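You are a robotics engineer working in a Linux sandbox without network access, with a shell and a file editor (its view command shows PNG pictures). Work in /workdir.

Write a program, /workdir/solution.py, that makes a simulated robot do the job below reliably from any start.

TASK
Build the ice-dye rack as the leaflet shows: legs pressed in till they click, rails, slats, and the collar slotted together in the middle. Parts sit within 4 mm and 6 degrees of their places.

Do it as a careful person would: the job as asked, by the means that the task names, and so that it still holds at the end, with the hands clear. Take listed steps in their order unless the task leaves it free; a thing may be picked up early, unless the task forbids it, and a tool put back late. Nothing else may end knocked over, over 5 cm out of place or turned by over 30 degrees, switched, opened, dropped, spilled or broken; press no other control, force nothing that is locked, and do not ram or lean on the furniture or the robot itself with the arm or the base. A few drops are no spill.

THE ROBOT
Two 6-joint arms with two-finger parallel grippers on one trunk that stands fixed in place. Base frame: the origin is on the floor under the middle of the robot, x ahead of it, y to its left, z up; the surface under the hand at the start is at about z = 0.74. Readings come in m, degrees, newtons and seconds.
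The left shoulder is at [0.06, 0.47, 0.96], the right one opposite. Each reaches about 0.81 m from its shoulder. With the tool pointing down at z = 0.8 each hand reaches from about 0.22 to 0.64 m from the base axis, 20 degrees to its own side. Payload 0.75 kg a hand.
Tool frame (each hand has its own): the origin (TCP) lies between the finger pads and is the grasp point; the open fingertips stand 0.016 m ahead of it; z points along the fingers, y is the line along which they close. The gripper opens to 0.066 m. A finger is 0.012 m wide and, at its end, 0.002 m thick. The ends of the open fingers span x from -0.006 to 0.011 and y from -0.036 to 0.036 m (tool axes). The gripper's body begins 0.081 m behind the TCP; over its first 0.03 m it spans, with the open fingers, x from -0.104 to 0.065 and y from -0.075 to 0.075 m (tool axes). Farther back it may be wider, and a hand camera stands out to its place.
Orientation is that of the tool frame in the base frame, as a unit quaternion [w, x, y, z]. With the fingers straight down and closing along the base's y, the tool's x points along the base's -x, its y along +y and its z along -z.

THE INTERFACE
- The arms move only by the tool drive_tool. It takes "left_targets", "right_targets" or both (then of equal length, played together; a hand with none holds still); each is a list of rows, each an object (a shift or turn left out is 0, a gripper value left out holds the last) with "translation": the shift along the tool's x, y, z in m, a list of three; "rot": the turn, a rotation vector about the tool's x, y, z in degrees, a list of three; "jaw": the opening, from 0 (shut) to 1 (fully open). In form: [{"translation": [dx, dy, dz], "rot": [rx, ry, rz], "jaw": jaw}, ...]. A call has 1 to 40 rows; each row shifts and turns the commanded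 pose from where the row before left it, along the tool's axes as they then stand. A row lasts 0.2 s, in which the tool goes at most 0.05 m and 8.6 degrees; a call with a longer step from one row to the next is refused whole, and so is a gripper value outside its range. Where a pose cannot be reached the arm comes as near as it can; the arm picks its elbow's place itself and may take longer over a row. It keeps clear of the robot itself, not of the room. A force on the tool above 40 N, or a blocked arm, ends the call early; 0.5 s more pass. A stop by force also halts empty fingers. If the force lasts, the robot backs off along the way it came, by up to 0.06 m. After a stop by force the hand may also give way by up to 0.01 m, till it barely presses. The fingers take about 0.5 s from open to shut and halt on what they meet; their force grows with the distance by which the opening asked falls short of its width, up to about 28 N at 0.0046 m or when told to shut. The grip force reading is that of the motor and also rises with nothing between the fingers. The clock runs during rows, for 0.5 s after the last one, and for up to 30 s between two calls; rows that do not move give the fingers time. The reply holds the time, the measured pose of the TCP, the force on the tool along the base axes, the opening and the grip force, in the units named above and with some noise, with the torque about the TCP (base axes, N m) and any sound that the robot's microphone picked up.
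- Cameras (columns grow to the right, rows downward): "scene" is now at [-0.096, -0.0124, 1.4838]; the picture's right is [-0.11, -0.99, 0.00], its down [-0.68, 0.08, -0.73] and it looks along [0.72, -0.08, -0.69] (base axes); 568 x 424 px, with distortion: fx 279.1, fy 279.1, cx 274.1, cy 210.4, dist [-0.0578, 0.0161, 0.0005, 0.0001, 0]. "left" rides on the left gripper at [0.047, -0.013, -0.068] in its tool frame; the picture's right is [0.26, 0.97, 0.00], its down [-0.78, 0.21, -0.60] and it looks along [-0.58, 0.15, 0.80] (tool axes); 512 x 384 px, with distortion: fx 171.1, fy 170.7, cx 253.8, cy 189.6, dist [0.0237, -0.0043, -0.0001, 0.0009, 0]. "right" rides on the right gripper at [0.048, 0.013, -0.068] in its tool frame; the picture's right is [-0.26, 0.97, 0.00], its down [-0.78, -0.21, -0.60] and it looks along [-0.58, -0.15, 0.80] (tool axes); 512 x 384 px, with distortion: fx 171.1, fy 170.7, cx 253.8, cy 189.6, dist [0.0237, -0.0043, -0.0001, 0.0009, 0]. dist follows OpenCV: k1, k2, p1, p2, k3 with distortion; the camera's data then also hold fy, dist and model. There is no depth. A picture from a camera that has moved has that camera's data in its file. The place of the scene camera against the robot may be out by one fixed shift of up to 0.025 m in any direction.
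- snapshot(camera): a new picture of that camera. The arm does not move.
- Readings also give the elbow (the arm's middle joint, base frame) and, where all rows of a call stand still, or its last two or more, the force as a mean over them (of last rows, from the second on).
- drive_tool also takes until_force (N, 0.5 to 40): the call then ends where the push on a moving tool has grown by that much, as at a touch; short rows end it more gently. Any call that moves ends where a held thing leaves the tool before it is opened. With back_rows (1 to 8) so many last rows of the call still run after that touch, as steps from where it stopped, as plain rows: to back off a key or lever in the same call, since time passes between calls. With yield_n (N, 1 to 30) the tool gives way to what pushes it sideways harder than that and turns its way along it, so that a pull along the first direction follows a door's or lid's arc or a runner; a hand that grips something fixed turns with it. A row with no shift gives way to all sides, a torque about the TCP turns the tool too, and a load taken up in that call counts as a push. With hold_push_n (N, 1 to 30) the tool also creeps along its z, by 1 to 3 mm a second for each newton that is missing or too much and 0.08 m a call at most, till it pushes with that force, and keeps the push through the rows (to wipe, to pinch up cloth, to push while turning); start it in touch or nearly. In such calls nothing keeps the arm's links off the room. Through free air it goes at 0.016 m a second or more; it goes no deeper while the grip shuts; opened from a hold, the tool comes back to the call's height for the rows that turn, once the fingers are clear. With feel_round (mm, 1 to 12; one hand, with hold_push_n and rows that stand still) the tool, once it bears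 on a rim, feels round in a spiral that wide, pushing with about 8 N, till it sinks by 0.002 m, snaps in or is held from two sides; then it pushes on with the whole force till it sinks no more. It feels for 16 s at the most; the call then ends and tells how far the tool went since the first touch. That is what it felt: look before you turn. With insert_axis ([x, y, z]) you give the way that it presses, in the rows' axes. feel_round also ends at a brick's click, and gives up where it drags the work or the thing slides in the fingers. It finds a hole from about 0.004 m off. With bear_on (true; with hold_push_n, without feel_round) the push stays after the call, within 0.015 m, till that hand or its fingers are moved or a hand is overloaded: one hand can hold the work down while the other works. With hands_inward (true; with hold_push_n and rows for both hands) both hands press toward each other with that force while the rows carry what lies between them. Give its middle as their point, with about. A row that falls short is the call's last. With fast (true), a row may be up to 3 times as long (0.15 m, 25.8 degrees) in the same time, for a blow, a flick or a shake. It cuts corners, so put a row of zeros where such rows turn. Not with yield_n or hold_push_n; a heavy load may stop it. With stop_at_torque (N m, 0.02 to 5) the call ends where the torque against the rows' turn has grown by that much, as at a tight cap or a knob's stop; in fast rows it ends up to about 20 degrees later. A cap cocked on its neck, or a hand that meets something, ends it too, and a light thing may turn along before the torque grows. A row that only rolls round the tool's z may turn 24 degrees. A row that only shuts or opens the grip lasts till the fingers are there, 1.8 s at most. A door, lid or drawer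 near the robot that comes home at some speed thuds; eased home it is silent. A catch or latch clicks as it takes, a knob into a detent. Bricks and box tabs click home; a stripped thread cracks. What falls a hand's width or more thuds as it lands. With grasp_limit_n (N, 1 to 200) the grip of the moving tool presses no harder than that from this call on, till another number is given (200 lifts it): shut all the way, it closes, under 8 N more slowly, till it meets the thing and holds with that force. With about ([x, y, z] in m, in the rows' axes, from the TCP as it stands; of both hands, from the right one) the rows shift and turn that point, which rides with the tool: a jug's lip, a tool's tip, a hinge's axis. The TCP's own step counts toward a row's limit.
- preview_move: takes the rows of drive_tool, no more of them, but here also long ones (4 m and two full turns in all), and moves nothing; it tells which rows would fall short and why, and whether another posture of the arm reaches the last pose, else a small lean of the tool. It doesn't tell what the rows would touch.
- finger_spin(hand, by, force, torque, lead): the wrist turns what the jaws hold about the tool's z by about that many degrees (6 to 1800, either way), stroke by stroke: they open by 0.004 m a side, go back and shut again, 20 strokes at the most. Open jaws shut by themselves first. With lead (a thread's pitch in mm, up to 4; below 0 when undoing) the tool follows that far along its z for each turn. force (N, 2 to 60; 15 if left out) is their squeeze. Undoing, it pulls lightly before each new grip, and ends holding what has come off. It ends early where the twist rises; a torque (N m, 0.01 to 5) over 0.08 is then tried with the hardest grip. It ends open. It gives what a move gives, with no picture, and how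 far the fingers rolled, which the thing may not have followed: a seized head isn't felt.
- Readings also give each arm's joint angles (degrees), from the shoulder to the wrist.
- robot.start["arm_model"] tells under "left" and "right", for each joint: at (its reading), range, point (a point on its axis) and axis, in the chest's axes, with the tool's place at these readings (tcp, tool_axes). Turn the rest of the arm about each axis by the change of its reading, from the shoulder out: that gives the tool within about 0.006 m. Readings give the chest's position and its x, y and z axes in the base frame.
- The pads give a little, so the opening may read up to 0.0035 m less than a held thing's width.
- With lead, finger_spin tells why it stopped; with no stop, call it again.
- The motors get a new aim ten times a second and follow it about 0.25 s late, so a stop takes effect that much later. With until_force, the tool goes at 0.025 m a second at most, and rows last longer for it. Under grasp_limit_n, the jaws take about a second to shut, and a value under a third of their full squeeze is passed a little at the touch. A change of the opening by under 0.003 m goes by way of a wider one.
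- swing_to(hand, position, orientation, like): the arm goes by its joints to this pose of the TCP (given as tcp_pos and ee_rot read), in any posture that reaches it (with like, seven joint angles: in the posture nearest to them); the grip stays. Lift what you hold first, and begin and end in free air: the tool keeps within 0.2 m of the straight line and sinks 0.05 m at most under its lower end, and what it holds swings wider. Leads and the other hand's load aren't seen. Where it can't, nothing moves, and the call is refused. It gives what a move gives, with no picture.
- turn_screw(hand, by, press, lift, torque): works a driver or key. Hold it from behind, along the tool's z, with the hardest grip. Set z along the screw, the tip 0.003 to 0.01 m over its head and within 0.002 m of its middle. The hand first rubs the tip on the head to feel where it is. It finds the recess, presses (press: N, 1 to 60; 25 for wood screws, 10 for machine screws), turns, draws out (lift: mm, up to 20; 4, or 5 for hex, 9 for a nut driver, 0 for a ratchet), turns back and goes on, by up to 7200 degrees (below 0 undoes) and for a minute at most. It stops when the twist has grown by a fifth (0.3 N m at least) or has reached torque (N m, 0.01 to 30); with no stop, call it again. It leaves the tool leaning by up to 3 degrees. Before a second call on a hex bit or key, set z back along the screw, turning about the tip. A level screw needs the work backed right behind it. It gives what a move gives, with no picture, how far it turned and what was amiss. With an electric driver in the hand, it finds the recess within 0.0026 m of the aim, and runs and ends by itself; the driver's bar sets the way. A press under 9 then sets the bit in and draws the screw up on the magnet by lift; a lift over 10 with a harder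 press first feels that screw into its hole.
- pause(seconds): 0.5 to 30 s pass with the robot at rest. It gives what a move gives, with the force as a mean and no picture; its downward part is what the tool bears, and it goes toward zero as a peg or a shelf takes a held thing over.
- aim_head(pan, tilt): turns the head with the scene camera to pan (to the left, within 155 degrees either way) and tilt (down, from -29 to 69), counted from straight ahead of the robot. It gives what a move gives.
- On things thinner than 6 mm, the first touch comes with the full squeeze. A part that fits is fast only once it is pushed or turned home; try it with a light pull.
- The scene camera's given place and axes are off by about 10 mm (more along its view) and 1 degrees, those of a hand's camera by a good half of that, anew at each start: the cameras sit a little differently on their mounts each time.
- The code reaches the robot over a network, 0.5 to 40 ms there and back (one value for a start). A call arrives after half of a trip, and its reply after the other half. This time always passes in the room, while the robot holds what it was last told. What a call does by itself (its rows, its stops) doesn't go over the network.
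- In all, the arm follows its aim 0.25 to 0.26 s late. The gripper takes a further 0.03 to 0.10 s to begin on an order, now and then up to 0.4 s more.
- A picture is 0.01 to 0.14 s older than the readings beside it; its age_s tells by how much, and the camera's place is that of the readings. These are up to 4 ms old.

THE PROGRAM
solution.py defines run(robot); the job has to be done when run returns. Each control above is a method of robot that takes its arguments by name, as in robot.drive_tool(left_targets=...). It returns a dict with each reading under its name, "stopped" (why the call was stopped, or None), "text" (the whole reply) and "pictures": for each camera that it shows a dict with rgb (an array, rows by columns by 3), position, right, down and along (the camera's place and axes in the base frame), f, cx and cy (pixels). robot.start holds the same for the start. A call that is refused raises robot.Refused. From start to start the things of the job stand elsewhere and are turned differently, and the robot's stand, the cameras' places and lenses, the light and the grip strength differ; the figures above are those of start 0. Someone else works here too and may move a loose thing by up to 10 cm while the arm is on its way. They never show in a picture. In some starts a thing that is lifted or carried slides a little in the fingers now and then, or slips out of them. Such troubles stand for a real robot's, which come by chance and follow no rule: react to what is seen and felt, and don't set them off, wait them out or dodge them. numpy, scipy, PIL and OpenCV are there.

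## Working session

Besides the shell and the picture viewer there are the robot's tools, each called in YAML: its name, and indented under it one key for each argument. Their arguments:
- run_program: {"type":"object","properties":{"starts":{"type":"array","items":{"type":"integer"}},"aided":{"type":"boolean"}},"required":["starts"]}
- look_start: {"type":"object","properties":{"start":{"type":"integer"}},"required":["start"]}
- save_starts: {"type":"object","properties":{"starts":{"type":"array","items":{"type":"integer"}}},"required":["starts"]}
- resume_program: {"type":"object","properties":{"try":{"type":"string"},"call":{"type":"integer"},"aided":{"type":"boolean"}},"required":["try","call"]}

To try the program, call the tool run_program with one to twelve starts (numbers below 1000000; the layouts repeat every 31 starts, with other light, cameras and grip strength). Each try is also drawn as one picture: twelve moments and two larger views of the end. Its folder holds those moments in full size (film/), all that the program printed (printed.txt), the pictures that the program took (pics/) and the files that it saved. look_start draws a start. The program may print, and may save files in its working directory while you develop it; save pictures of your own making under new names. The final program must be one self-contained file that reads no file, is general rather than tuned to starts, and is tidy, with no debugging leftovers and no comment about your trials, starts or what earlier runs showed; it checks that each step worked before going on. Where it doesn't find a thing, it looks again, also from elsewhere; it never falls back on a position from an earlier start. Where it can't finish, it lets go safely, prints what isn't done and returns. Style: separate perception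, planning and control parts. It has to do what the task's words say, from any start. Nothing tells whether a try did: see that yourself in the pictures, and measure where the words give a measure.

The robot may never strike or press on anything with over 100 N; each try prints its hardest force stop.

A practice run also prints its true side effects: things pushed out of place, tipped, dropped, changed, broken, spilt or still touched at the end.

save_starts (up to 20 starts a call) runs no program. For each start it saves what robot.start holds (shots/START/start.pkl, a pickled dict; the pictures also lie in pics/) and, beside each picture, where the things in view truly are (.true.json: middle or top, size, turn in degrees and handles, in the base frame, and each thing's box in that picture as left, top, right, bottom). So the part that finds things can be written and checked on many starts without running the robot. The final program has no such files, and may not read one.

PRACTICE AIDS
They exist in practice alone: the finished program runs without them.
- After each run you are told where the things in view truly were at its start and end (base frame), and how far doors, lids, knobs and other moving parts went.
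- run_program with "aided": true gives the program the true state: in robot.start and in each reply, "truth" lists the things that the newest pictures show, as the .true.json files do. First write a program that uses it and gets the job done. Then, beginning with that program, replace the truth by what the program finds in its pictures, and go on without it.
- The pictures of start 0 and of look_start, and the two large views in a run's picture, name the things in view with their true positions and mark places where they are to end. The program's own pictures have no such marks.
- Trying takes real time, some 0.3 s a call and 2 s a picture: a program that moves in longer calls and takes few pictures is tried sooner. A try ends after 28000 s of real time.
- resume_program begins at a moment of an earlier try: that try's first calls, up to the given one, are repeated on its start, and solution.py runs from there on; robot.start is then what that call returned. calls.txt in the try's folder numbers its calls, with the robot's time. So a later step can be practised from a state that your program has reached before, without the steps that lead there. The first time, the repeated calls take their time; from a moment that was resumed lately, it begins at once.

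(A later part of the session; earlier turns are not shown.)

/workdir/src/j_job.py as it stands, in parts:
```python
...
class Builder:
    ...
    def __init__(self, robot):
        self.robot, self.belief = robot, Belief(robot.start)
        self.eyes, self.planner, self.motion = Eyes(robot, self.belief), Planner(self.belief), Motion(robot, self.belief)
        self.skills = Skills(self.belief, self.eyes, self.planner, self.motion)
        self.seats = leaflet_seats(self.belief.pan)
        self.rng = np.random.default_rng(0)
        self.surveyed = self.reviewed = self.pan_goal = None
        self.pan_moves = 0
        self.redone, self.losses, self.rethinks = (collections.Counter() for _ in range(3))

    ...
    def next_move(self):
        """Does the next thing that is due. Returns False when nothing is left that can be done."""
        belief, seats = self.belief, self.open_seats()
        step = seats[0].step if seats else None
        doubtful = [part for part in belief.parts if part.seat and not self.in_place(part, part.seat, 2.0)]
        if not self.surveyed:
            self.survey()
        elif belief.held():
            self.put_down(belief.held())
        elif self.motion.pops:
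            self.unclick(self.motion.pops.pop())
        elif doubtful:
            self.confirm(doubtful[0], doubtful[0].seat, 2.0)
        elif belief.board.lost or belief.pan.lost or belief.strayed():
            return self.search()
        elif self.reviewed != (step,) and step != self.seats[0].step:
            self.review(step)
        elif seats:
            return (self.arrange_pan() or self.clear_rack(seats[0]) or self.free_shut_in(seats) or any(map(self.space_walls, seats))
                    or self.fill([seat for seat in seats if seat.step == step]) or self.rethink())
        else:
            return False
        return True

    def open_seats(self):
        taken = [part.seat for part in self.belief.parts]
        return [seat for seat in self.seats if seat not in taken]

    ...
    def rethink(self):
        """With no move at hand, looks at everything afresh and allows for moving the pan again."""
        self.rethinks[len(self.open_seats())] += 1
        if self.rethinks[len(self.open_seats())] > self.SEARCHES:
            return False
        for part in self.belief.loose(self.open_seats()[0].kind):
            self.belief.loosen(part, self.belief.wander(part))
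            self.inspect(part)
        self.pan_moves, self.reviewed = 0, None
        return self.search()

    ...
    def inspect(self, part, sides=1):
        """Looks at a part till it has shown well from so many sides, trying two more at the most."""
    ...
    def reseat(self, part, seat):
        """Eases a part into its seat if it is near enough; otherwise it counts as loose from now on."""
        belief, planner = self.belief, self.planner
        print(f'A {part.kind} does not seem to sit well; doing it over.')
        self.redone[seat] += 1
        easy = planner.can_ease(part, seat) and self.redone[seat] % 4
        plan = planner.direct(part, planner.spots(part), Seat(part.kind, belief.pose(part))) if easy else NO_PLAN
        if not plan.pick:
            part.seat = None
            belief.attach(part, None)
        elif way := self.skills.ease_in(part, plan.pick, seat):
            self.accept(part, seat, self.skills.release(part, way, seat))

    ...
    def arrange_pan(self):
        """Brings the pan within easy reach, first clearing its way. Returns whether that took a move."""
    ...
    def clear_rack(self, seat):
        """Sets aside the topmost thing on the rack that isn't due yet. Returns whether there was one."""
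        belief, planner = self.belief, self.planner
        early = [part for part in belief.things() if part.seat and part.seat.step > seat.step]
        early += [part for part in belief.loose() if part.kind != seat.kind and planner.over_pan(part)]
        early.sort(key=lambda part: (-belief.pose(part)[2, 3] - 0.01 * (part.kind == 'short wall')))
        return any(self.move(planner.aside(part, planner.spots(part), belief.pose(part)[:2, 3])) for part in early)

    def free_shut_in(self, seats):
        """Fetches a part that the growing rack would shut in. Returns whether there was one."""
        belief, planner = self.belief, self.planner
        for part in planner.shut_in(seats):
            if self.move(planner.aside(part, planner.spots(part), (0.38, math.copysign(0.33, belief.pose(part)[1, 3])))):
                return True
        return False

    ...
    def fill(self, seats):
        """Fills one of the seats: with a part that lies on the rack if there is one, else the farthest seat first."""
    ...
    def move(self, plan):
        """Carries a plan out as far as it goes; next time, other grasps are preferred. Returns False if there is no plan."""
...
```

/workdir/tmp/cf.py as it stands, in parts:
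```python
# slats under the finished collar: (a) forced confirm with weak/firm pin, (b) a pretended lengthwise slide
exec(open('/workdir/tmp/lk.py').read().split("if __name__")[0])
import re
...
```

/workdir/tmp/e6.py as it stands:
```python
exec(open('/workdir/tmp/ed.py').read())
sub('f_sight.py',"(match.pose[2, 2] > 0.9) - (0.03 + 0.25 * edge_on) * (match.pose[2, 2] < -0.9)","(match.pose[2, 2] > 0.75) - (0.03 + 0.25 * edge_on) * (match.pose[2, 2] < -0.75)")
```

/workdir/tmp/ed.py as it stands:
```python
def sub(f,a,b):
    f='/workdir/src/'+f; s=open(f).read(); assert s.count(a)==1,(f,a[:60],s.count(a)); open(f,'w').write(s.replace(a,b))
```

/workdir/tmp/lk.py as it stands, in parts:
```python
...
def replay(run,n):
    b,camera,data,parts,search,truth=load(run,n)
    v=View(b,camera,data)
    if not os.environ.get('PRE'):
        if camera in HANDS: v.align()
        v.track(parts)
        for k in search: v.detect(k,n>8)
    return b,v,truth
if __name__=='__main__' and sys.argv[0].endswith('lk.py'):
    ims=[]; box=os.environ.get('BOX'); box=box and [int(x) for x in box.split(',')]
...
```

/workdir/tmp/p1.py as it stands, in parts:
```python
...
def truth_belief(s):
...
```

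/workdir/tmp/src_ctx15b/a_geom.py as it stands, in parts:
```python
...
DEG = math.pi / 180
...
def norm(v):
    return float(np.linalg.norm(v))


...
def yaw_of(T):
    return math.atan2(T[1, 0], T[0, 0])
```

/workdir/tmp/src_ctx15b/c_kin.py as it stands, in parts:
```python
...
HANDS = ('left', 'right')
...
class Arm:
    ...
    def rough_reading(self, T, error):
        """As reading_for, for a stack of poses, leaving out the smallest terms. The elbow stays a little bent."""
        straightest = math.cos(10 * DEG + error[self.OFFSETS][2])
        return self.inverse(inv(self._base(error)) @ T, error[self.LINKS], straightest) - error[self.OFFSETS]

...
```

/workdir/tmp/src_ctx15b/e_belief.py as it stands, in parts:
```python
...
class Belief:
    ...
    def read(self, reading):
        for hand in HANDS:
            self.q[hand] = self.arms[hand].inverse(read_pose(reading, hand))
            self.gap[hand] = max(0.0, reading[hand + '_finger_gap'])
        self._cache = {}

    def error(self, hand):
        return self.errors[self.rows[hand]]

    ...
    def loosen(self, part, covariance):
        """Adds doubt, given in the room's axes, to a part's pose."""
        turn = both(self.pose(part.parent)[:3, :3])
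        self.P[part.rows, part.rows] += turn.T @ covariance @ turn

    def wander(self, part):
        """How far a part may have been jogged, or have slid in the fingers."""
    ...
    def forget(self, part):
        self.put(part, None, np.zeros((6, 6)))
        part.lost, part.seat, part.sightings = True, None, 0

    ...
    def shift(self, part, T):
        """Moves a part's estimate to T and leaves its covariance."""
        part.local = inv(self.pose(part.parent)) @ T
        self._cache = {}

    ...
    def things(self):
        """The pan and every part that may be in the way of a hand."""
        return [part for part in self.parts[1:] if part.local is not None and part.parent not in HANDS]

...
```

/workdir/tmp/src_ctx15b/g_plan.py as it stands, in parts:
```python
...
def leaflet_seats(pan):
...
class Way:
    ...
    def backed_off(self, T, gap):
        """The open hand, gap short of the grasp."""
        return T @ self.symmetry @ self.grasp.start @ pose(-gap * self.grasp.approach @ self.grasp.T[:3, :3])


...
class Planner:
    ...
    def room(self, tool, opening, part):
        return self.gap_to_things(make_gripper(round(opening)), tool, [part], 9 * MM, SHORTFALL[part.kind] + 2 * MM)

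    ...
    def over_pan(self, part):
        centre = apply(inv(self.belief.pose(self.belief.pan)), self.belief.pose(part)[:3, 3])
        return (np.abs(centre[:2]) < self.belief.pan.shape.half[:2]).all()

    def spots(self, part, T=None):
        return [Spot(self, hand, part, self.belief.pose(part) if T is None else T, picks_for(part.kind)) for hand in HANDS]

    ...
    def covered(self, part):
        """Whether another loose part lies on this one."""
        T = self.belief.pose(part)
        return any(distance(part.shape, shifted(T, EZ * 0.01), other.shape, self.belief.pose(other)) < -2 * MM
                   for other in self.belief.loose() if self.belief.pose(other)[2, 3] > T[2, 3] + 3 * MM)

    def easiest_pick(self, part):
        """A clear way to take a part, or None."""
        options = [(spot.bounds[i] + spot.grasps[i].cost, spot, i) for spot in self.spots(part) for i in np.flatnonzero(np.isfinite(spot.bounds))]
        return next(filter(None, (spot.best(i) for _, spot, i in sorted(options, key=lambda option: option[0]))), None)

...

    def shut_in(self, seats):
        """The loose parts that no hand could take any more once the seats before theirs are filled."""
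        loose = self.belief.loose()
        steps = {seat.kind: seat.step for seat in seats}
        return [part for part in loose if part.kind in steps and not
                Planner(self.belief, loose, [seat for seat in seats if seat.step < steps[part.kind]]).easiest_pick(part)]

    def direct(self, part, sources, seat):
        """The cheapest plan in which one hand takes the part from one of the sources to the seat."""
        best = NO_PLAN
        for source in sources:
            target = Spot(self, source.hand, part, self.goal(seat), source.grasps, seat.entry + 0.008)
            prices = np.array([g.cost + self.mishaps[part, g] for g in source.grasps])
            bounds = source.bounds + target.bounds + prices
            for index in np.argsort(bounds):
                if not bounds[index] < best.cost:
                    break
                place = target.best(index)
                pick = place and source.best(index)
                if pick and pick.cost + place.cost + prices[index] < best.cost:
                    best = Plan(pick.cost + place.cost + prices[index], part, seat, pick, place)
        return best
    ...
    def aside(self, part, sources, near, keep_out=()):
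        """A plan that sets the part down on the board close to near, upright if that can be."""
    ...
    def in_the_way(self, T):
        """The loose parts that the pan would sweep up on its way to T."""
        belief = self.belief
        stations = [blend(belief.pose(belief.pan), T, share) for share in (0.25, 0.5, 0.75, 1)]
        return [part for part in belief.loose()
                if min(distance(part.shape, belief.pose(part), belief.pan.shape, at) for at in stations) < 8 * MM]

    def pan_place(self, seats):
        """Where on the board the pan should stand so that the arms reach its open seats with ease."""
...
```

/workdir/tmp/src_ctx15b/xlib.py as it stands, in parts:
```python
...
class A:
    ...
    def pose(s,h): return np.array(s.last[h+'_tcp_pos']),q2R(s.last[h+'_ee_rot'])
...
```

```bash
cd /workdir && for d in runs/*; do s=${d##*start}; if [ $((s%31)) = 6 ]; then echo $d $(tail -1 $d/printed.txt); fi; done; ls shots | tr '\n' ' '; cat tmp/mock.py; cat > tmp/g1.py <<'E'
exec(open('/workdir/tmp/lk.py').read().split("if __name__")[0])
b,v,truth=replay('044_start1091',105)
for p in b.parts:
    if p.seat: p.seat.base=b.pan
pl=Planner(b); part=b.parts[14]
print(b.pose(part), b.pose(b.board)[:3,3], yaw_of(b.pose(b.board))/DEG)
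for h in HANDS: print(h,b.arms[h].shoulder,b.arms[h].links,b.error(h)[:6]/DEG,b.error(h)[12:15])
for sp in pl.spots(part):
    print(sp.hand,np.isfinite(sp.bounds).sum(),len(sp.bounds))
    for i in np.flatnonzero(np.isfinite(sp.bounds)):
        g=sp.grasps[i]; t=sp.costs[i].argmin()
        print(g.T[:3,3]*1000,sp.tools[i,t][:3,2],sp.bounds[i],pl.room(sp.tools[i,t],g.width+11,part))
    q=b.arms[sp.hand].rough_reading(sp.tools,b.error(sp.hand))/DEG
    i=np.unravel_index(q[...,2].argmax(),q.shape[:2]); print('best elbow',q[i],sp.tools[i][:3,2],sp.tools[i][:3,3])
E
timeout 120 python3 tmp/g1.py
```

```text
runs/023_start99 The rack is built.
runs/031_start192 The rack is built.
runs/036_start750 The rack is built.
runs/043_start1091 Not done: 1 x slat, 2 x long wall, 2 x short wall
runs/044_start1091 Not done: 1 x slat, 2 x long wall, 2 x short wall
0 1 10 1012 11 111 12 13 14 142 15 156 158 159 16 161 164 168 17 170 173 176 178 18 180 187 189 19 190 192 195 199 2 20 201 204 207 209 21 211 22 220 221 23 230 232 235 24 240 242 25 251 26 263 266 27 271 273 28 282 29 294 297 3 30 302 304 325 328 333 356 359 387 390 4 418 421 449 452 483 49 5 514 545 576 6 607 638 669 7 8 80 9 # kinematic mock of the robot: exercises the job logic only.  usage: mock.py TROUBLE LAYOUT...
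import sys; _argv=sys.argv; sys.argv=['x']
exec(open('/workdir/tmp/p1.py').read())
os.makedirs('/workdir/tmp/mockrun',exist_ok=True); os.chdir('/workdir/tmp/mockrun')
TROUBLE=float(_argv[1])
class Refused(Exception): pass
class FakeMatch: good=True; clear=True; seen=1.0; score=0.9
class FakeView:
    def __init__(s,parts): s.matches={p:FakeMatch() for p in parts if p.local is not None and not p.lost}
class Robot:
    Refused=Refused
    def __init__(s,layout):
        s.start=pickle.load(open(f'/workdir/shots/{layout}/start.pkl','rb')); s.truth=truth_belief(layout); s.t=0; s.gap={h:0.066 for h in HANDS}
        s.rng=np.random.default_rng(layout); s.hidden=[]; s.first=True; s.snapped=set()
    def aim_head(s,**k): pass
    def snapshot(s,camera): return {'pictures':{camera:{'rgb':np.zeros((4,4,3))}}}
    def swing_to(s,hand,position,orientation,like): assert len(like)==7; return s.drive_tool(**{hand+'_targets':[{}]})
    def drive_tool(s,**k):
        B=Dbg.b; b=B.belief; r={'stopped':None,'text':''}; s.t+=0.5+0.2*max(map(len,k.values())); r['t']=s.t
        for key,rows in k.items():
            assert 1<=len(rows)<=40
            h=key.split('_')[0]
            for row in rows:
                assert norm(row.get('translation',0))<=0.05 and norm(row.get('rot',0))<=8.6
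                if 'jaw' in row:
                    assert 0<=row['jaw']<=1
                    s.gap[h]=row['jaw']*0.066
                    if row['jaw']==0 and s.rng.random()>TROUBLE: s.gap[h]=(s.way.grasp.width-1.5)*MM
        held=b.held()
        if held and s.rng.random()<TROUBLE/10:
            s.gap[held.parent]=0; r['stopped']='slip'
            pl=next(B.planner.free_places(held,RESTING[held.kind][s.rng.integers(len(RESTING[held.kind]))],b.pose(held)[:2,3]))[1]
            s.hidden.append((held.kind,pl.T))
        elif s.rng.random()<TROUBLE/50: r['stopped']='force'
        for h in HANDS:
            T=b.arms[h].forward(B.motion.goal[h]); x,y,z,w=Rotation.from_matrix(T[:3,:3]).as_quat()
            r[h+'_tcp_pos']=T[:3,3]; r[h+'_ee_rot']=[w,x,y,z]; r[h+'_finger_gap']=s.gap[h]; r[h+'_ft_force']=[0,0,0]; r[h+'_joint angles']=[0]*7
        if held and held.kind=='leg' and any(B.planner.off_seat(held,x)[0]<0.003 for x in B.seats[:4]): r['heard']='snap'
        return r
def fake_study(self,camera,data,parts,search=(),fallen=False):
    b,R=self.belief,self.robot
    if R.first:
        R.first=False
        for p,t in zip(b.parts,R.truth.parts):
            if t.local is not None: b.put(p,t.local,spread(1,0.3)); p.lost=False; p.sightings=3
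    for kind,T in list(R.hidden):
        if kind in search and R.rng.random()<0.6:
            p=next(p for p in b.of_kind(kind) if p.lost); b.put(p,T,spread(1,0.3)); p.lost=False; p.seat=None; R.hidden=[x for x in R.hidden if x[1] is not T]
    for p in parts[:2]:
        if p.parent is b.pan and p.kind!='leg' and R.rng.random()<TROUBLE: b.shift(p,shifted(b.pose(p),EX*0.005))
    return FakeView(parts)
Eyes.study=fake_study
_mis=Belief.mislay
def mis(self,part):
    if part.parent not in HANDS: Dbg.b.robot.hidden.append((part.kind,self.pose(part)))
    _mis(self,part)
Belief.mislay=mis
_take=Skills.take
def take(self,part,way): self.motion.robot.way=way; return _take(self,part,way)
Skills.take=take
exec(compile(open('/workdir/src/z_debug.py').read().replace("pickle.dump((state(b)","0 and pickle.dump((state(b)").replace("pickle.dump({k:v","0 and pickle.dump({k:v"),'z_debug','exec'))
for layout in map(int,_argv[2:]):
    Dbg.t=0; CAP=3000; Dbg.f=open(f'debug{layout}.txt','w',buffering=1); t=time.time(); R=Robot(layout); print(layout,end=' ',flush=True); run(R); print('   sim %.0f s, cpu %.0f s'%(R.t,time.time()-t),flush=True)
[[ 0.14 -0.99 -0.05  0.66]
 [ 0.99  0.14  0.02 -0.07]
 [-0.01 -0.05  1.    0.76]
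 [ 0.    0.    0.    1.  ]] [ 0.5  -0.13  0.75] 0.2934391180558297
left [0.06 0.47 0.96] [0.31 0.3  0.2 ] [-0.69  0.56  0.45  3.   -0.81 -1.32] [-0. -0.  0.]
right [ 0.06 -0.47  0.96] [0.31 0.3  0.2 ] [-0.23 -0.1  -0.43  1.66  0.16  1.08] [ 0.  0. -0.]
left 0 189
best elbow [ -51.97   76.33   21.23   30.52  111.91 -130.55] [ 0.13  0.69 -0.72] [ 0.65 -0.13  0.77]
right 16 189
[-58.27   0.    14.86] [ 0.53  0.42 -0.74] 1.0002270727951674 -0.024739691784137555
[-58.27   0.    14.86] [ 0.33  0.45 -0.83] 0.5120206649485679 -0.004800360460681774
[-53.69   0.    14.04] [ 0.55  0.17 -0.82] 0.1810008893374773 -0.025828755968564196
[-46.27   0.    14.86] [ 0.53  0.42 -0.74] 0.9242624800503614 -0.022397478885786744
[-46.27   0.    14.86] [ 0.33  0.45 -0.83] 1.3275446580870442 -0.004800360460681774
[-41.69   0.    14.04] [ 0.55  0.17 -0.82] 0.46381061265600243 -0.02421150324212415
[-26.27   0.    14.86] [ 0.53  0.42 -0.74] 0.8268230134027991 -0.022029128386112498
[-6.27  0.   14.86] [ 0.53  0.42 -0.74] 1.4957066167693003 -0.01992800892102553
[ 9.73  0.   12.86] [ 0.53  0.42 -0.74] 1.4787512961245173 -0.01892281216634921
[25.56  0.   13.01] [ 0.55  0.17 -0.82] 1.986878052226417 -0.021377018946187612
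[29.73  0.   12.86] [ 0.53  0.42 -0.74] 0.8732394643909014 -0.022029128386112498
[45.56  0.   13.01] [ 0.55  0.17 -0.82] 0.3704640670743092 -0.02421150324212415
[49.73  0.   12.86] [ 0.33  0.45 -0.83] 1.2228045410382662 -0.004800360460681774
[49.73  0.   12.86] [ 0.53  0.42 -0.74] 0.9626852580732966 -0.01997555674449658
[57.56  0.   13.01] [ 0.55  0.17 -0.82] 0.2998899004428364 -0.025828755968564196
[61.73  0.   12.86] [ 0.33  0.45 -0.83] 0.442232975387085 -0.007071236951163878
best elbow [28.6  57.4  63.67 20.16 17.99 97.61] [ 0.53  0.42 -0.74] [ 0.64 -0.13  0.77]
```

```bash
cd /workdir && for r in 023_start99 031_start192 036_start750; do echo $r; grep -E "> move|pan_place" runs/$r/debug.txt | cut -c1-170 | sed -n 1,16p; done; cat tmp/p1.py; cat >> tmp/g1.py <<'E'
loose=b.loose()
for names in ([],[10],[10,12],[10,11,12],[10,11,12,13],[10,11,12,13,2],[10,11,12,13,2,3]):
    w=Planner(b,gone=loose+[b.parts[i] for i in names]).easiest_pick(part)
    print(names,w and (w.cost,w.grasp.T[:3,3],w.opening, Planner(b,gone=loose+[b.parts[i] for i in names]).room(w.backed_off(b.pose(part),0),w.opening,part)))
E
timeout 120 python3 tmp/g1.py | tail -7
```

```text
023_start99
  49.4  125  < pan_place (seat(leg -105 -68) seat(leg -105 68) seat(leg 105 -68) seat(leg 105 68) seat(rail 0 -68) seat(rail 0 68) seat(slat -72 0) seat(slat -36 0) seat(
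  77.9  128  > move plan c5.1 sl14 r[site [-46.3   0.   14.9] askew lean -30 open 23 c2.1] -> r[site [-46.3   0.   14.9] askew lean -30 open 34 c0.0] seat(slat 598 -176)
 134.7  130  > move plan c0.3 le19 r[site [-1.1  0.  13.9] lean -30 open 40 c0.1] -> r[site [-1.1  0.  13.9] lean -30 open 40 c0.0] seat(leg 105 -68)
 181.8  132  > move plan c0.0 le17 r[site [ 2.  0. 11.] lean 0 open 40 c0.0] -> r[site [ 2.  0. 11.] lean 0 open 40 c0.0] seat(leg 105 68)
 225.4  134  > move plan c0.0 le18 r[site [ 2.  0. 11.] lean 0 open 40 c0.0] -> r[site [ 2.  0. 11.] lean 0 open 40 c0.0] seat(leg -105 68)
 262.8  135  > move plan c0.1 le20 r[site [ 0.7  0.  13. ] lean -15 open 40 c0.0] -> r[site [ 0.7  0.  13. ] lean -15 open 40 c0.0] seat(leg -105 -68)
 313.4  138  > move plan c0.5 ra3 r[site [-42.3   0.   10.9] lean -30 open 40 c0.0] -> r[site [-42.3   0.   10.9] lean -30 open 40 c0.0] seat(rail 0 -68)
 360.1  139  > move plan c0.7 ra2 l[site [-42.3   0.   10.9] lean -30 open 40 c0.1] -> l[site [-42.3   0.   10.9] lean -30 open 40 c0.1] seat(rail 0 68)
 419.0  142  > move plan c0.4 sl14 r[site [25.6  0.  13. ] lean 15 open 34 c0.3] -> r[site [25.6  0.  13. ] lean 15 open 34 c0.0] seat(slat -72 0)
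 469.4  145  > move plan c3.3 sl12 l[site [49.7  0.  12.9] lean 30 open 34 c0.1] HANDOVER -> r[site [-26.3   0.   14.9] lean -30 open 23 c0.3] seat(slat -36 0)
 552.2  148  > move plan c3.4 sl11 l[site [49.7  0.  12.9] lean 30 open 34 c0.2] HANDOVER -> r[site [-26.3   0.   14.9] lean -30 open 23 c0.3] seat(slat 0 0)
 636.4  150  > move plan c3.3 sl13 l[site [-46.3   0.   14.9] lean -30 open 34 c0.0] HANDOVER -> r[site [29.7  0.  12.9] lean 30 open 23 c0.4] seat(slat 36 0)
 721.9  153  > move plan c2.4 sl10 l[site [-31.6   0.   14.4] lean -45 open 34 c0.7] -> l[site [-31.6   0.   14.4] lean -45 open 23 c1.1] seat(slat 72 0)
 779.1  155  > move plan c0.1 lo4 r[site [ 2.  0. 14.] lean 0 open 32 c0.0] -> r[site [ 2.  0. 14.] lean 0 open 32 c0.0] seat(long wall 0 -46)
 812.9  156  > move plan c0.0 lo5 r[site [ 2.  0. 14.] lean 0 open 32 c0.0] -> r[site [ 2.  0. 14.] lean 0 open 32 c0.0] seat(long wall 0 46)
 860.1  158  > move plan c0.1 sh8 r[site [-0.6  0.  20. ] lean -15 open 32 c0.0] -> r[site [-0.6  0.  20. ] lean -15 open 32 c0.0] seat(short wall 66 0)
031_start192
  38.0   23  < pan_place (seat(leg -105 -68) seat(leg -105 68) seat(leg 105 -68) seat(leg 105 68) seat(rail 0 -68) seat(rail 0 68) seat(slat -72 0) seat(slat -36 0) seat(
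  57.5   24  > move plan c0.0 le17 r[site [ 2.  0. 11.] lean 0 open 40 c0.0] -> r[site [ 2.  0. 11.] lean 0 open 40 c0.0] seat(leg 105 68)
  86.5   25  > move plan c0.3 le19 r[site [-1.1  0.  13.9] lean -30 open 40 c0.0] -> r[site [-1.1  0.  13.9] lean -30 open 40 c0.0] seat(leg 105 -68)
 118.5   26  > move plan c0.0 le20 r[site [ 2.  0. 11.] lean 0 open 40 c0.0] -> r[site [ 2.  0. 11.] lean 0 open 40 c0.0] seat(leg -105 -68)
 145.2   27  > move plan c0.0 le18 r[site [ 2.  0. 11.] lean 0 open 40 c0.0] -> r[site [ 2.  0. 11.] lean 0 open 40 c0.0] seat(leg -105 68)
 176.0   28  > move plan c1.6 ra3 r[site [-42.3   0.   10.9] lean -30 open 40 c0.1] -> r[site [-42.3   0.   10.9] lean -30 open 40 c0.0] seat(rail 0 -68)
 205.9   29  > move plan c0.6 ra2 l[site [-42.3   0.   10.9] lean -30 open 40 c0.1] -> l[site [-42.3   0.   10.9] lean -30 open 40 c0.1] seat(rail 0 68)
 244.7   30  > move plan c3.2 sl10 l[site [49.7  0.  12.9] lean 30 open 34 c0.1] HANDOVER -> r[site [-26.3   0.   14.9] lean -30 open 34 c0.2] seat(slat -72 0)
 306.6   32  > move plan c3.4 sl13 l[site [49.7  0.  12.9] lean 30 open 34 c0.2] HANDOVER -> r[site [-26.3   0.   14.9] lean -30 open 23 c0.3] seat(slat -36 0)
 366.3   33  > move plan c3.4 sl11 l[site [49.7  0.  12.9] lean 30 open 34 c0.2] HANDOVER -> r[site [-26.3   0.   14.9] lean -30 open 23 c0.3] seat(slat 0 0)
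 427.3   35  > move plan c4.0 sl12 l[site [45.6  0.  13. ] lean 15 open 34 c0.1] HANDOVER -> r[site [-31.6   0.   14.4] lean -45 open 23 c0.8] seat(slat 36 0)
 486.0   37  > move plan c5.6 sl14 r[site [-46.3   0.   14.9] askew lean -30 open 34 c2.8] -> r[site [-46.3   0.   14.9] askew lean -30 open 34 c0.9] seat(slat 72 0)
 525.2   38  > move plan c0.1 lo4 r[site [ 2.  0. 14.] lean 0 open 32 c0.0] -> r[site [ 2.  0. 14.] lean 0 open 32 c0.0] seat(long wall 0 -46)
 548.7   39  > move plan c0.0 lo5 r[site [ 2.  0. 14.] lean 0 open 32 c0.0] -> r[site [ 2.  0. 14.] lean 0 open 32 c0.0] seat(long wall 0 46)
 577.9   41  > move plan c0.1 sh8 r[site [-0.6  0.  20. ] lean -15 open 32 c0.0] -> r[site [-0.6  0.  20. ] lean -15 open 32 c0.0] seat(short wall 66 0)
 614.6   42  > move plan c1.9 sh7 r[site [ 2.  0. 18.] askew lean 0 open 32 c0.0] -> r[site [ 2.  0. 18.] askew lean 0 open 32 c0.0] seat(short wall -66 0)
036_start750
  43.9   30  < pan_place (seat(leg -105 -68) seat(leg -105 68) seat(leg 105 -68) seat(leg 105 68) seat(rail 0 -68) seat(rail 0 68) seat(slat -72 0) seat(slat -36 0) seat(
  65.0   31  > move plan c0.3 le19 r[site [-1.1  0.  13.9] lean -30 open 40 c0.1] -> r[site [-1.1  0.  13.9] lean -30 open 40 c0.0] seat(leg 105 -68)
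  94.4   33  > move plan c0.0 le17 r[site [ 2.  0. 11.] lean 0 open 40 c0.0] -> r[site [ 2.  0. 11.] lean 0 open 40 c0.0] seat(leg 105 68)
 125.8   34  > move plan c0.0 le18 r[site [ 2.  0. 11.] lean 0 open 40 c0.0] -> r[site [ 2.  0. 11.] lean 0 open 40 c0.0] seat(leg -105 68)
 154.7   35  > move plan c0.1 le20 r[site [ 0.7  0.  13. ] lean -15 open 40 c0.1] -> r[site [ 0.7  0.  13. ] lean -15 open 40 c0.0] seat(leg -105 -68)
 189.3   36  > move plan c0.5 ra3 r[site [-42.3   0.   10.9] lean -30 open 40 c0.1] -> r[site [-42.3   0.   10.9] lean -30 open 40 c0.0] seat(rail 0 -68)
 219.8   38  > move plan c0.7 ra2 l[site [-42.3   0.   10.9] lean -30 open 40 c0.1] -> l[site [-42.3   0.   10.9] lean -30 open 40 c0.2] seat(rail 0 68)
 257.3   41  > move plan c0.7 ra2 r[site [-55.7   0.   10. ] lean -15 open 40 c0.2] -> r[site [-55.7   0.   10. ] lean -15 open 40 c0.0] seat(rail 0 68)
 290.9   43  > move plan c3.2 sl10 l[site [-46.3   0.   14.9] lean -30 open 34 c0.0] HANDOVER -> r[site [29.7  0.  12.9] lean 30 open 34 c0.3] seat(slat -72 0)
 351.8   45  > move plan c3.4 sl11 l[site [49.7  0.  12.9] lean 30 open 34 c0.1] HANDOVER -> r[site [-26.3   0.   14.9] lean -30 open 23 c0.3] seat(slat -36 0)
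 417.1   46  > move plan c3.3 sl13 l[site [49.7  0.  12.9] lean 30 open 34 c0.1] HANDOVER -> r[site [-26.3   0.   14.9] lean -30 open 23 c0.3] seat(slat 0 0)
 478.0   48  > move plan c2.9 sl12 l[site [ 2.  0. 12.] lean 0 open 34 c0.0] -> l[site [ 2.  0. 12.] lean 0 open 34 c0.0] seat(slat 382 88)
 505.4   49  > move plan c0.6 sl12 r[site [-21.7   0.   14. ] lean -15 open 34 c0.2] -> r[site [-21.7   0.   14. ] lean -15 open 23 c0.3] seat(slat 36 0)
 542.1   52  > move plan c2.0 sl12 r[site [-6.3  0.  14.9] lean -30 open 34 c1.4] -> r[site [-6.3  0.  14.9] lean -30 open 23 c0.3] seat(slat 36 0)
 552.4   52  > move plan c1.6 sl12 r[site [29.7  0.  12.9] lean 30 open 34 c0.8] -> r[site [29.7  0.  12.9] lean 30 open 23 c0.5] seat(slat 36 0)
 583.1   53  > move plan c7.5 sl14 r[site [-58.3   0.   14.9] askew lean -30 open 34 c2.4] -> r[site [-58.3   0.   14.9] askew lean -30 open 34 c0.1] seat(slat 382 136)
# offline planner run on true layouts
exec(open('/workdir/tmp/off.py').read())
np.set_printoptions(precision=0,suppress=True)
def truth_belief(s):
    start=pickle.load(open(f'/workdir/shots/{s}/start.pkl','rb')); b=Belief(start)
    rows=open('/workdir/tmp/table.txt').read().split('== start ')[s%31+1].split('\n')[1:]
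    import re
    slats=[]
    for r in rows:
        m=re.match(r'\s+(.*?)\s+\[(.*?)\] yaw\s+(\S+) tilt\s+(\S+)',r)
        if not m or m[1] not in KIND: continue
        kind=KIND[m[1]]; c=np.array(eval(m[2])); yaw=float(m[3])*DEG; tilt=float(m[4])
        R=rot(EZ*(yaw+(kind=='slat' or (kind=='leg' and tilt>45))*math.pi/2))
        if kind=='leg' and tilt>45: R=R@QUARTER_Y
        elif tilt>45 and kind!='slat': R=R@QUARTER_X
        p=next(p for p in b.of_kind(kind) if p.lost); b.put(p,pose(c,R),np.zeros((6,6))); p.lost=False; p.sightings=3
        if kind=='slat' and abs(abs(yaw/DEG)-90)<0.6: slats.append(c)
    xs=[round(c[0]-0.057,3) for c in slats]; bx=min((0.45,0.5,0.55),key=lambda v:-sum(abs(x-v)<0.0015 for x in xs))
    ys=[c[1] for c in slats if abs(c[0]-0.057-bx)<0.0015]
    by=max((-0.135,-0.085,-0.035,0.015,0.065),key=lambda v:sum(any(abs(y-v-0.19-0.045*k)<0.0015 for k in range(5)) for y in ys))
    b.put(b.board,pose((bx,by,BOARD_TOP)),np.zeros((6,6))); b.board.lost=False
    return b
def lean(w): G=w.grasp.T; return math.degrees(math.asin(np.clip(cross(w.grasp.approach,G[:3,2])@G[:3,1],-1,1)))
def show(p,k): return '%s%s%s%.1f'%(k[:2]+('~' if p.pick.grasp.start is not p.pick.grasp.T else '^' if len(p.pick.grasp.slacks)==1 else ''),p.pick.hand[0],'>H' if p.taker else '>R' if p.seat.base is None else ':',p.cost)
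if __name__=='__main__' and sys.argv[0].endswith('p1.py'):
  for s in map(int,sys.argv[1:]):
    b=truth_belief(s); pl=Planner(b); seats=leaflet_seats(b.pan); t=time.time(); out=[]
    T=pl.pan_place(seats); now=b.pose(b.pan); block=pl.in_the_way(T) if T is not now else []
    out.append('board%s pan%s move%s'%(b.pose(b.board)[:2,3]*1000,now[:2,3]*1000,(T-now)[:2,3]*1000)); t1=time.time()-t
    for p in block:
        keep=[np.vstack([apply(X,b.pan.shape.corners) for X in (now,T)])]
        plan=pl.aside(p,pl.spots(p,b.pose(p)),b.pose(p)[:2,3],keep)
        if plan.pick: out.append('A'+show(plan,p.kind)); b.shift(p,plan.seat.T)
        else: out.append('A-FAIL-'+p.kind)
    if T is not now:
        plan=pl.direct(b.pan,pl.spots(b.pan,now),Seat('pan',T)); out.append('drag%.1f'%plan.cost); b.shift(b.pan,T)
    for step in range(2,7):
        open_=[x for x in seats if x.step==step]
        for _ in range(12):
            if not open_: break
            loose=b.loose(open_[0].kind)
            if not loose: out.append('NOPART'); break
            mid=np.mean([b.pose(p)[:3,3] for p in loose],0)
            seat=max(open_,key=lambda x:norm(pl.goal(x)[:3,3]-mid))
            plan=pl.choose(loose,seat); p=plan.part; src={p:pl.spots(p) for p in loose}
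            if not plan.pick: out.append('FAIL-%s%s'%(seat.kind,[(b.pose(p)[:2,3]*1000,[np.isfinite(x.bounds).sum() for x in src[p]]) for p in loose])); open_.remove(seat); continue
            out.append(show(plan,p.kind)); b.shift(p,pl.goal(plan.seat))
            if plan.seat is seat: p.seat=seat; open_.remove(seat)
    print(s,' '.join(out),'| %.0f+%.0fs'%(t1,time.time()-t-t1),flush=True)
[] None
[10] None
[10, 12] None
[10, 11, 12] (np.float64(2.5995951977926657), array([0.05, 0.  , 0.01]), 34, 0.002033907154064268)
[10, 11, 12, 13] (np.float64(0.8310325829496451), array([0.06, 0.  , 0.01]), 34, 0.00631520170056224)
[10, 11, 12, 13, 2] (np.float64(0.5404867586934525), array([0.06, 0.  , 0.01]), 34, 0.007574233605672408)
[10, 11, 12, 13, 2, 3] (np.float64(0.5404867586934525), array([0.06, 0.  , 0.01]), 34, 0.007574233605672408)
```

```bash
cd /workdir && cat tmp/ed.py src/y_faults.py && cat > tmp/e1.py <<'E'
exec(open('/workdir/tmp/ed.py').read())
sub('g_plan.py','''    def shut_in(self, seats):
        """The loose parts that no hand could take any more once the seats before theirs are filled."""
        loose = self.belief.loose()
        steps = {seat.kind: seat.step for seat in seats}
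        return [part for part in loose if part.kind in steps and not
                Planner(self.belief, loose, [seat for seat in seats if seat.step < steps[part.kind]]).easiest_pick(part)]
''','''    def shut_in(self, seats):
        """The parts beside the pan that will be much harder to take once the seats up to their own step are filled."""
        loose = self.belief.loose()
        steps = {seat.kind: seat.step for seat in seats}

        def effort(part, last_step):
            way = Planner(self.belief, loose, [seat for seat in seats if seat.step <= last_step]).easiest_pick(part)
            return way.cost + way.grasp.cost if way else np.inf

        return [part for part in loose if part.kind in steps and not self.over_pan(part)
                and effort(part, steps[part.kind]) > effort(part, 0) + 2]

    def lids(self, part):
        """The parts of the rack's top layer, nearest first, if taking the rack down would bring a part within reach."""
        belief, point = self.belief, self.belief.pose(part)[:3, 3]
        built = [other for other in belief.things() if other.seat and other.kind != 'leg']
        if not Planner(belief, gone=built).easiest_pick(part):
            return []
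        top = [other for other in built if all(other.seat.step >= each.seat.step for each in built) and not self.covered(other)]
        return sorted(top, key=lambda other: norm(belief.pose(other)[:3, 3] - point))
''')
sub('j_job.py','''        belief, planner = self.belief, self.planner
        for part in planner.shut_in(seats):
            if self.move(planner.aside(part, planner.spots(part), (0.38, math.copysign(0.33, belief.pose(part)[1, 3])))):
                return True
        return False
''','''        return any(map(self.fetch, self.planner.shut_in(seats)))

    def dig_out(self):
        """Fetches the trapped part, or else takes one more part off the rack. Returns whether that took a move."""
        part = self.trapped
        if part not in self.belief.loose():
            return False
        self.trapped = None
        if self.fetch(part):
            return True
        self.trapped = part if any(map(self.fetch, self.planner.lids(part))) else None
        return bool(self.trapped)

    def fetch(self, part):
        """Sets a part down well within reach, away from the rack. Returns whether that took a move."""
        near = 0.38, math.copysign(0.33, self.belief.pose(part)[1, 3])
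        return self.move(self.planner.aside(part, self.planner.spots(part), near))
''')
sub('j_job.py','''            return (self.arrange_pan() or self.clear_rack(seats[0]) or self.free_shut_in(seats) or any(map(self.space_walls, seats))
                    or self.fill([seat for seat in seats if seat.step == step]) or self.rethink())''','''            return (self.arrange_pan() or self.clear_rack(seats[0]) or self.dig_out() or self.free_shut_in(seats)
                    or any(map(self.space_walls, seats)) or self.fill([seat for seat in seats if seat.step == step]) or self.rethink())''')
sub('j_job.py','self.surveyed = self.reviewed = self.pan_goal = None','self.surveyed = self.reviewed = self.pan_goal = self.trapped = None')
sub('j_job.py','''        """With no move at hand, looks at everything afresh and allows for moving the pan again."""
        self.rethinks[len(self.open_seats())] += 1
        if self.rethinks[len(self.open_seats())] > self.SEARCHES:
            return False
        for part in self.belief.loose(self.open_seats()[0].kind):
            self.belief.loosen(part, self.belief.wander(part))
            self.inspect(part)
''','''        """With no move at hand, looks at everything afresh and allows for moving the pan again; later, for undoing the rack."""
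        seats = self.open_seats()
        self.rethinks[len(seats)] += 1
        if self.rethinks[len(seats)] > self.SEARCHES:
            return False
        for part in self.belief.loose(seats[0].kind):
            self.belief.loosen(part, self.belief.wander(part))
            self.inspect(part)
            self.trapped = part if self.rethinks[len(seats)] > 1 else None
''')
E
python3 tmp/e1.py && git diff --stat 2>/dev/null | tail -1; diff -r src tmp/src_ctx15b | wc -l; cat tmp/mockrun/debug6.txt 2>/dev/null | grep -c move
```

```text
def sub(f,a,b):
    f='/workdir/src/'+f; s=open(f).read(); assert s.count(a)==1,(f,a[:60],s.count(a)); open(f,'w').write(s.replace(a,b))


# ---------------- test layer: lets go of chosen parts near the rack (never part of the final program) ----------------
import os as _os
_rng=np.random.default_rng(int(re.findall(r'\d+',_os.getcwd())[-1]) if re.findall(r'\d+',_os.getcwd()) else 0)
FAULTS={'rail':int(_rng.integers(1,3)),'slat':int(_rng.integers(1,6)),['long wall','short wall'][_rng.integers(2)]:int(_rng.integers(1,3))}
_seen=collections.Counter(); _lower=Skills.lower
def lower(self,part,way,seat,offset):
    _seen[part.kind]+=bool(seat.base)
    if seat.base and FAULTS.get(part.kind)==_seen[part.kind]:
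        hover=self.way_down(part,way,seat,offset).tool(seat.entry+HOVER); now=self.belief.pose(way.hand)
        T=blend(hover,now,_rng.uniform(0.05,0.4)); T[2,3]=hover[2,3]
        self.travel(way.hand,T); say('TEST DROP',name(part),name(self.belief.pose(part)))
        self.motion.grip(way.hand,self.grasp.width+10); self.motion.rest(way.hand,3); self.motion.grip(way.hand,0)
        raise Stopped('test drop')
    return _lower(self,part,way,seat,offset)
Skills.lower=lower
75
36
```

```bash
cd /workdir && cat > tmp/g2.py <<'E'
import sys; _a=sys.argv; sys.argv=['x']
exec(open('/workdir/tmp/p1.py').read())
np.set_printoptions(precision=3,suppress=True)
for s in map(int,_a[1:]):
    b=truth_belief(s); pl=Planner(b); seats=leaflet_seats(b.pan)
    T=pl.pan_place(seats); block=pl.in_the_way(T) if T is not b.pose(b.pan) else []
    for p in block: b.forget(p)
    b.shift(b.pan,T); loose=b.loose(); steps={x.kind:x.step for x in seats}; t=time.time(); sh=pl.shut_in(seats); t=time.time()-t
    def eff(part,last):
        w=Planner(b,loose,[x for x in seats if x.step<=last]).easiest_pick(part); return round(float(w.cost+w.grasp.cost),1) if w else 99
    out=[(p.kind,b.pose(p)[:2,3],eff(p,0),eff(p,steps[p.kind]-1),eff(p,steps[p.kind]),p in sh) for p in loose]
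    print(s,T[:2,3],'%.1fs'%t,[o for o in out if o[4]>o[2]+0.5 or o[2]>2],flush=True)
E
(timeout 550 python3 tmp/g2.py $(seq 0 15) > tmp/o1.txt &  timeout 550 python3 tmp/g2.py $(seq 16 30) > tmp/o2.txt; wait); cat tmp/o1.txt tmp/o2.txt
```

```text
0 [ 0.485 -0.026] 0.5s [('short wall', array([ 0.708, -0.293]), 3.0, 3.0, 3.0, False)]
1 [ 0.467 -0.135] 0.4s []
2 [0.469 0.048] 0.5s [('slat', array([0.439, 0.49 ]), 3.2, 3.2, 3.2, False), ('leg', array([ 0.664, -0.068]), 2.1, 2.1, 2.1, False)]
3 [ 0.377 -0.035] 0.4s []
4 [0.431 0.018] 0.4s []
5 [ 0.404 -0.046] 0.4s []
6 [ 0.448 -0.135] 0.5s [('slat', array([ 0.657, -0.071]), 3.2, 3.6, 4.7, False)]
7 [0.436 0.011] 0.4s [('short wall', array([ 0.666, -0.14 ]), 2.1, 2.1, 2.1, False)]
8 [ 0.377 -0.02 ] 0.4s []
9 [ 0.477 -0.135] 0.4s []
10 [ 0.439 -0.035] 0.5s [('leg', array([ 0.611, -0.043]), 0.8, 0.8, 2.2, False)]
11 [ 0.378 -0.035] 0.4s [('short wall', array([ 0.657, -0.34 ]), 2.3, 2.3, 2.3, False)]
12 [ 0.427 -0.035] 0.4s []
13 [ 0.424 -0.056] 0.4s []
14 [ 0.408 -0.061] 0.4s []
15 [ 0.428 -0.1  ] 0.4s []
16 [0.427 0.015] 0.5s []
17 [0.427 0.015] 0.4s []
18 [ 0.477 -0.085] 0.4s []
19 [ 0.428 -0.035] 0.5s [('long wall', array([ 0.419, -0.197]), 0.3, 0.3, 1.3, False)]
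20 [ 0.436 -0.068] 0.8s [('short wall', array([ 0.441, -0.193]), 0.3, 3.0, 3.0, True)]
21 [ 0.441 -0.161] 0.5s [('slat', array([0.532, 0.007]), 0.4, 1.6, 3.1, True)]
22 [0.427 0.   ] 0.4s []
23 [0.45  0.066] 0.4s [('rail', array([0.268, 0.425]), 2.3, 2.3, 2.3, False)]
24 [ 0.377 -0.035] 0.4s [('short wall', array([ 0.404, -0.2  ]), 0.0, 1.1, 1.1, False)]
25 [ 0.397 -0.07 ] 0.4s []
26 [ 0.378 -0.02 ] 0.3s [('rail', array([0.257, 0.132]), 2.3, 2.5, 2.7, False)]
27 [ 0.472 -0.05 ] 0.4s []
28 [0.377 0.   ] 0.4s [('short wall', array([ 0.664, -0.284]), 2.1, 2.1, 2.1, False)]
29 [0.427 0.015] 0.3s []
30 [ 0.378 -0.035] 0.4s []
```

```bash
cd /workdir && cat > tmp/e1.py <<'E'
exec(open('/workdir/tmp/ed.py').read())
sub('g_plan.py','effort(part, steps[part.kind]) > effort(part, 0) + 2]','effort(part, steps[part.kind]) > max(2.5, effort(part, 0) + 1)]')
sub('g_plan.py','will be much harder to take once','will be hard to take once')
sub('j_job.py','''        return any(map(self.fetch, self.planner.shut_in(seats)))
''','''        for part in self.planner.shut_in(seats):
            if self.fetches[part] < 3 and self.fetch(part):
                self.fetches[part] += 1
                return True
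        return False
''')
sub('j_job.py','self.redone, self.losses, self.rethinks = (collections.Counter() for _ in range(3))','self.redone, self.losses, self.fetches, self.rethinks = (collections.Counter() for _ in range(4))')
E
python3 tmp/e1.py
cat > tmp/noshut.py <<'E'


Planner.shut_in=lambda self,seats: []
E
./mk.sh src/z_debug.py tmp/noshut.py; cp solution.py tmp/sol_noshut.py; (timeout 500 python3 tmp/mock.py 0.0 6 20 21 10 > tmp/o1.txt 2>&1 & timeout 500 python3 tmp/mock.py 0.07 2 7 26 > tmp/o2.txt 2>&1; wait); cat tmp/o1.txt tmp/o2.txt; grep -h "> move" tmp/mockrun/debug6.txt tmp/mockrun/debug20.txt tmp/mockrun/debug21.txt | cut -c1-160 | grep -v -E "seat\((leg -?105|rail 0|slat -?(0|36|72) 0|long wall 0|short wall -?66)"
```

```text
6 The rack is built.
   sim 597 s, cpu 11 s
20 The rack is built.
   sim 542 s, cpu 16 s
21 The rack is built.
   sim 589 s, cpu 10 s
10 The rack is built.
   sim 528 s, cpu 9 s
2 A slat has slipped out of the fingers; looking for it.
The rack is built.
   sim 627 s, cpu 17 s
7 The rack is built.
   sim 571 s, cpu 9 s
26 A long wall has slipped out of the fingers; looking for it.
A short wall has slipped out of the fingers; looking for it.
The rack is built.
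   sim 779 s, cpu 12 s
  30.5    3  > move plan c3.9 sl14 r[site [-53.7   0.   14. ] askew lean -15 open 23 c0.9] -> r[site [-53.7   0.   14. ] askew lean -15 open 34 c0.1] seat(slat 
 553.0   11  > move plan c1.6 sh8 r[site [-15.6   0.   20. ] askew lean -15 open 32 c0.2] -> r[site [-15.6   0.   20. ] askew lean -15 open 32 c0.0] seat(short 
  14.0   14  > move plan c0.5 sh8 r[site [ 2.  0. 18.] lean 0 open 21 c0.3] -> r[site [ 2.  0. 18.] lean 0 open 32 c0.0] seat(short wall 358 -260)
 114.8   22  > move plan c5.7 le20 r[site [-11.5   0.  -13. ] lean -15 open 40 c0.0] -> r[site [-11.5   0.  -13. ] lean -15 open 40 c1.3] seat(leg 394 -92)
  12.6   29  > move plan c1.2 sl10 r[site [-26.3   0.   14.9] lean -30 open 34 c0.1] -> r[site [-26.3   0.   14.9] lean -30 open 34 c0.0] seat(slat 490 -8)
```

run_program:
  starts: [1091]
  aided: true

```text
start 1091: the program ran to its end; ended at 1086 s after 983 calls; force stops 0; side effects: none; picture: runs/045_start1091/film.png
truly, at the start (base frame, m): drip pan middle [0.528, -0.135, 0.761], turned -90.0 degrees; notched rail middle [0.367, 0.14, 0.76], turned -90.0 degrees; notched rail middle [0.422, 0.14, 0.76], turned -90.0 degrees; rack slat middle [0.557, 0.235, 0.761], turned -90.0 degrees; rack slat middle [0.628, 0.182, 0.76], turned -92.0 degrees; rack slat middle [0.557, 0.145, 0.761], turned -90.0 degrees; rack slat middle [0.557, 0.1, 0.761], turned -90.0 degrees; rack slat middle [0.657, -0.071, 0.755], turned 173.0 degrees; long collar wall middle [0.378, -0.41, 0.769], turned -90.0 degrees; short collar wall middle [0.668, -0.261, 0.769], turned 91.0 degrees; long collar wall middle [0.44, -0.378, 0.769], turned 93.0 degrees; short collar wall middle [0.568, -0.5, 0.769], turned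 -180.0 degrees; rack leg middle [0.309, -0.287, 0.772], turned 69.0 degrees; rack leg middle [0.311, -0.172, 0.772], turned 47.0 degrees; rack leg middle [0.671, -0.473, 0.781], turned -42.0 degrees; rack leg middle [0.47, -0.503, 0.781], turned 28.0 degrees
truly, at the end (base frame, m): drip pan middle [0.452, -0.136, 0.761], turned -90.0 degrees; notched rail middle [0.52, -0.137, 0.821], turned -90.0 degrees; notched rail middle [0.385, -0.136, 0.821], turned -91.0 degrees; rack slat middle [0.452, -0.172, 0.83], turned 90.0 degrees; rack slat middle [0.452, -0.208, 0.83], turned 90.0 degrees; rack slat middle [0.451, -0.137, 0.83], turned 90.0 degrees; rack slat middle [0.452, -0.1, 0.83], turned 90.0 degrees; rack slat middle [0.453, -0.064, 0.83], turned 90.0 degrees; long collar wall middle [0.498, -0.136, 0.856], turned -90.0 degrees; short collar wall middle [0.452, -0.201, 0.856], turned 0.0 degrees; long collar wall middle [0.406, -0.136, 0.856], turned 90.0 degrees; short collar wall middle [0.453, -0.07, 0.856], turned 180.0 degrees; rack leg middle [0.383, -0.241, 0.791], turned 75.0 degrees; rack leg middle [0.521, -0.032, 0.791], turned 114.0 degrees; rack leg middle [0.519, -0.242, 0.791], turned -13.0 degrees; rack leg middle [0.385, -0.031, 0.791], turned 44.0 degrees
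A slat does not seem to sit well; doing it over.
A slat does not seem to sit well; doing it over.
A slat does not seem to sit well; doing it over.
The rack is built.
```

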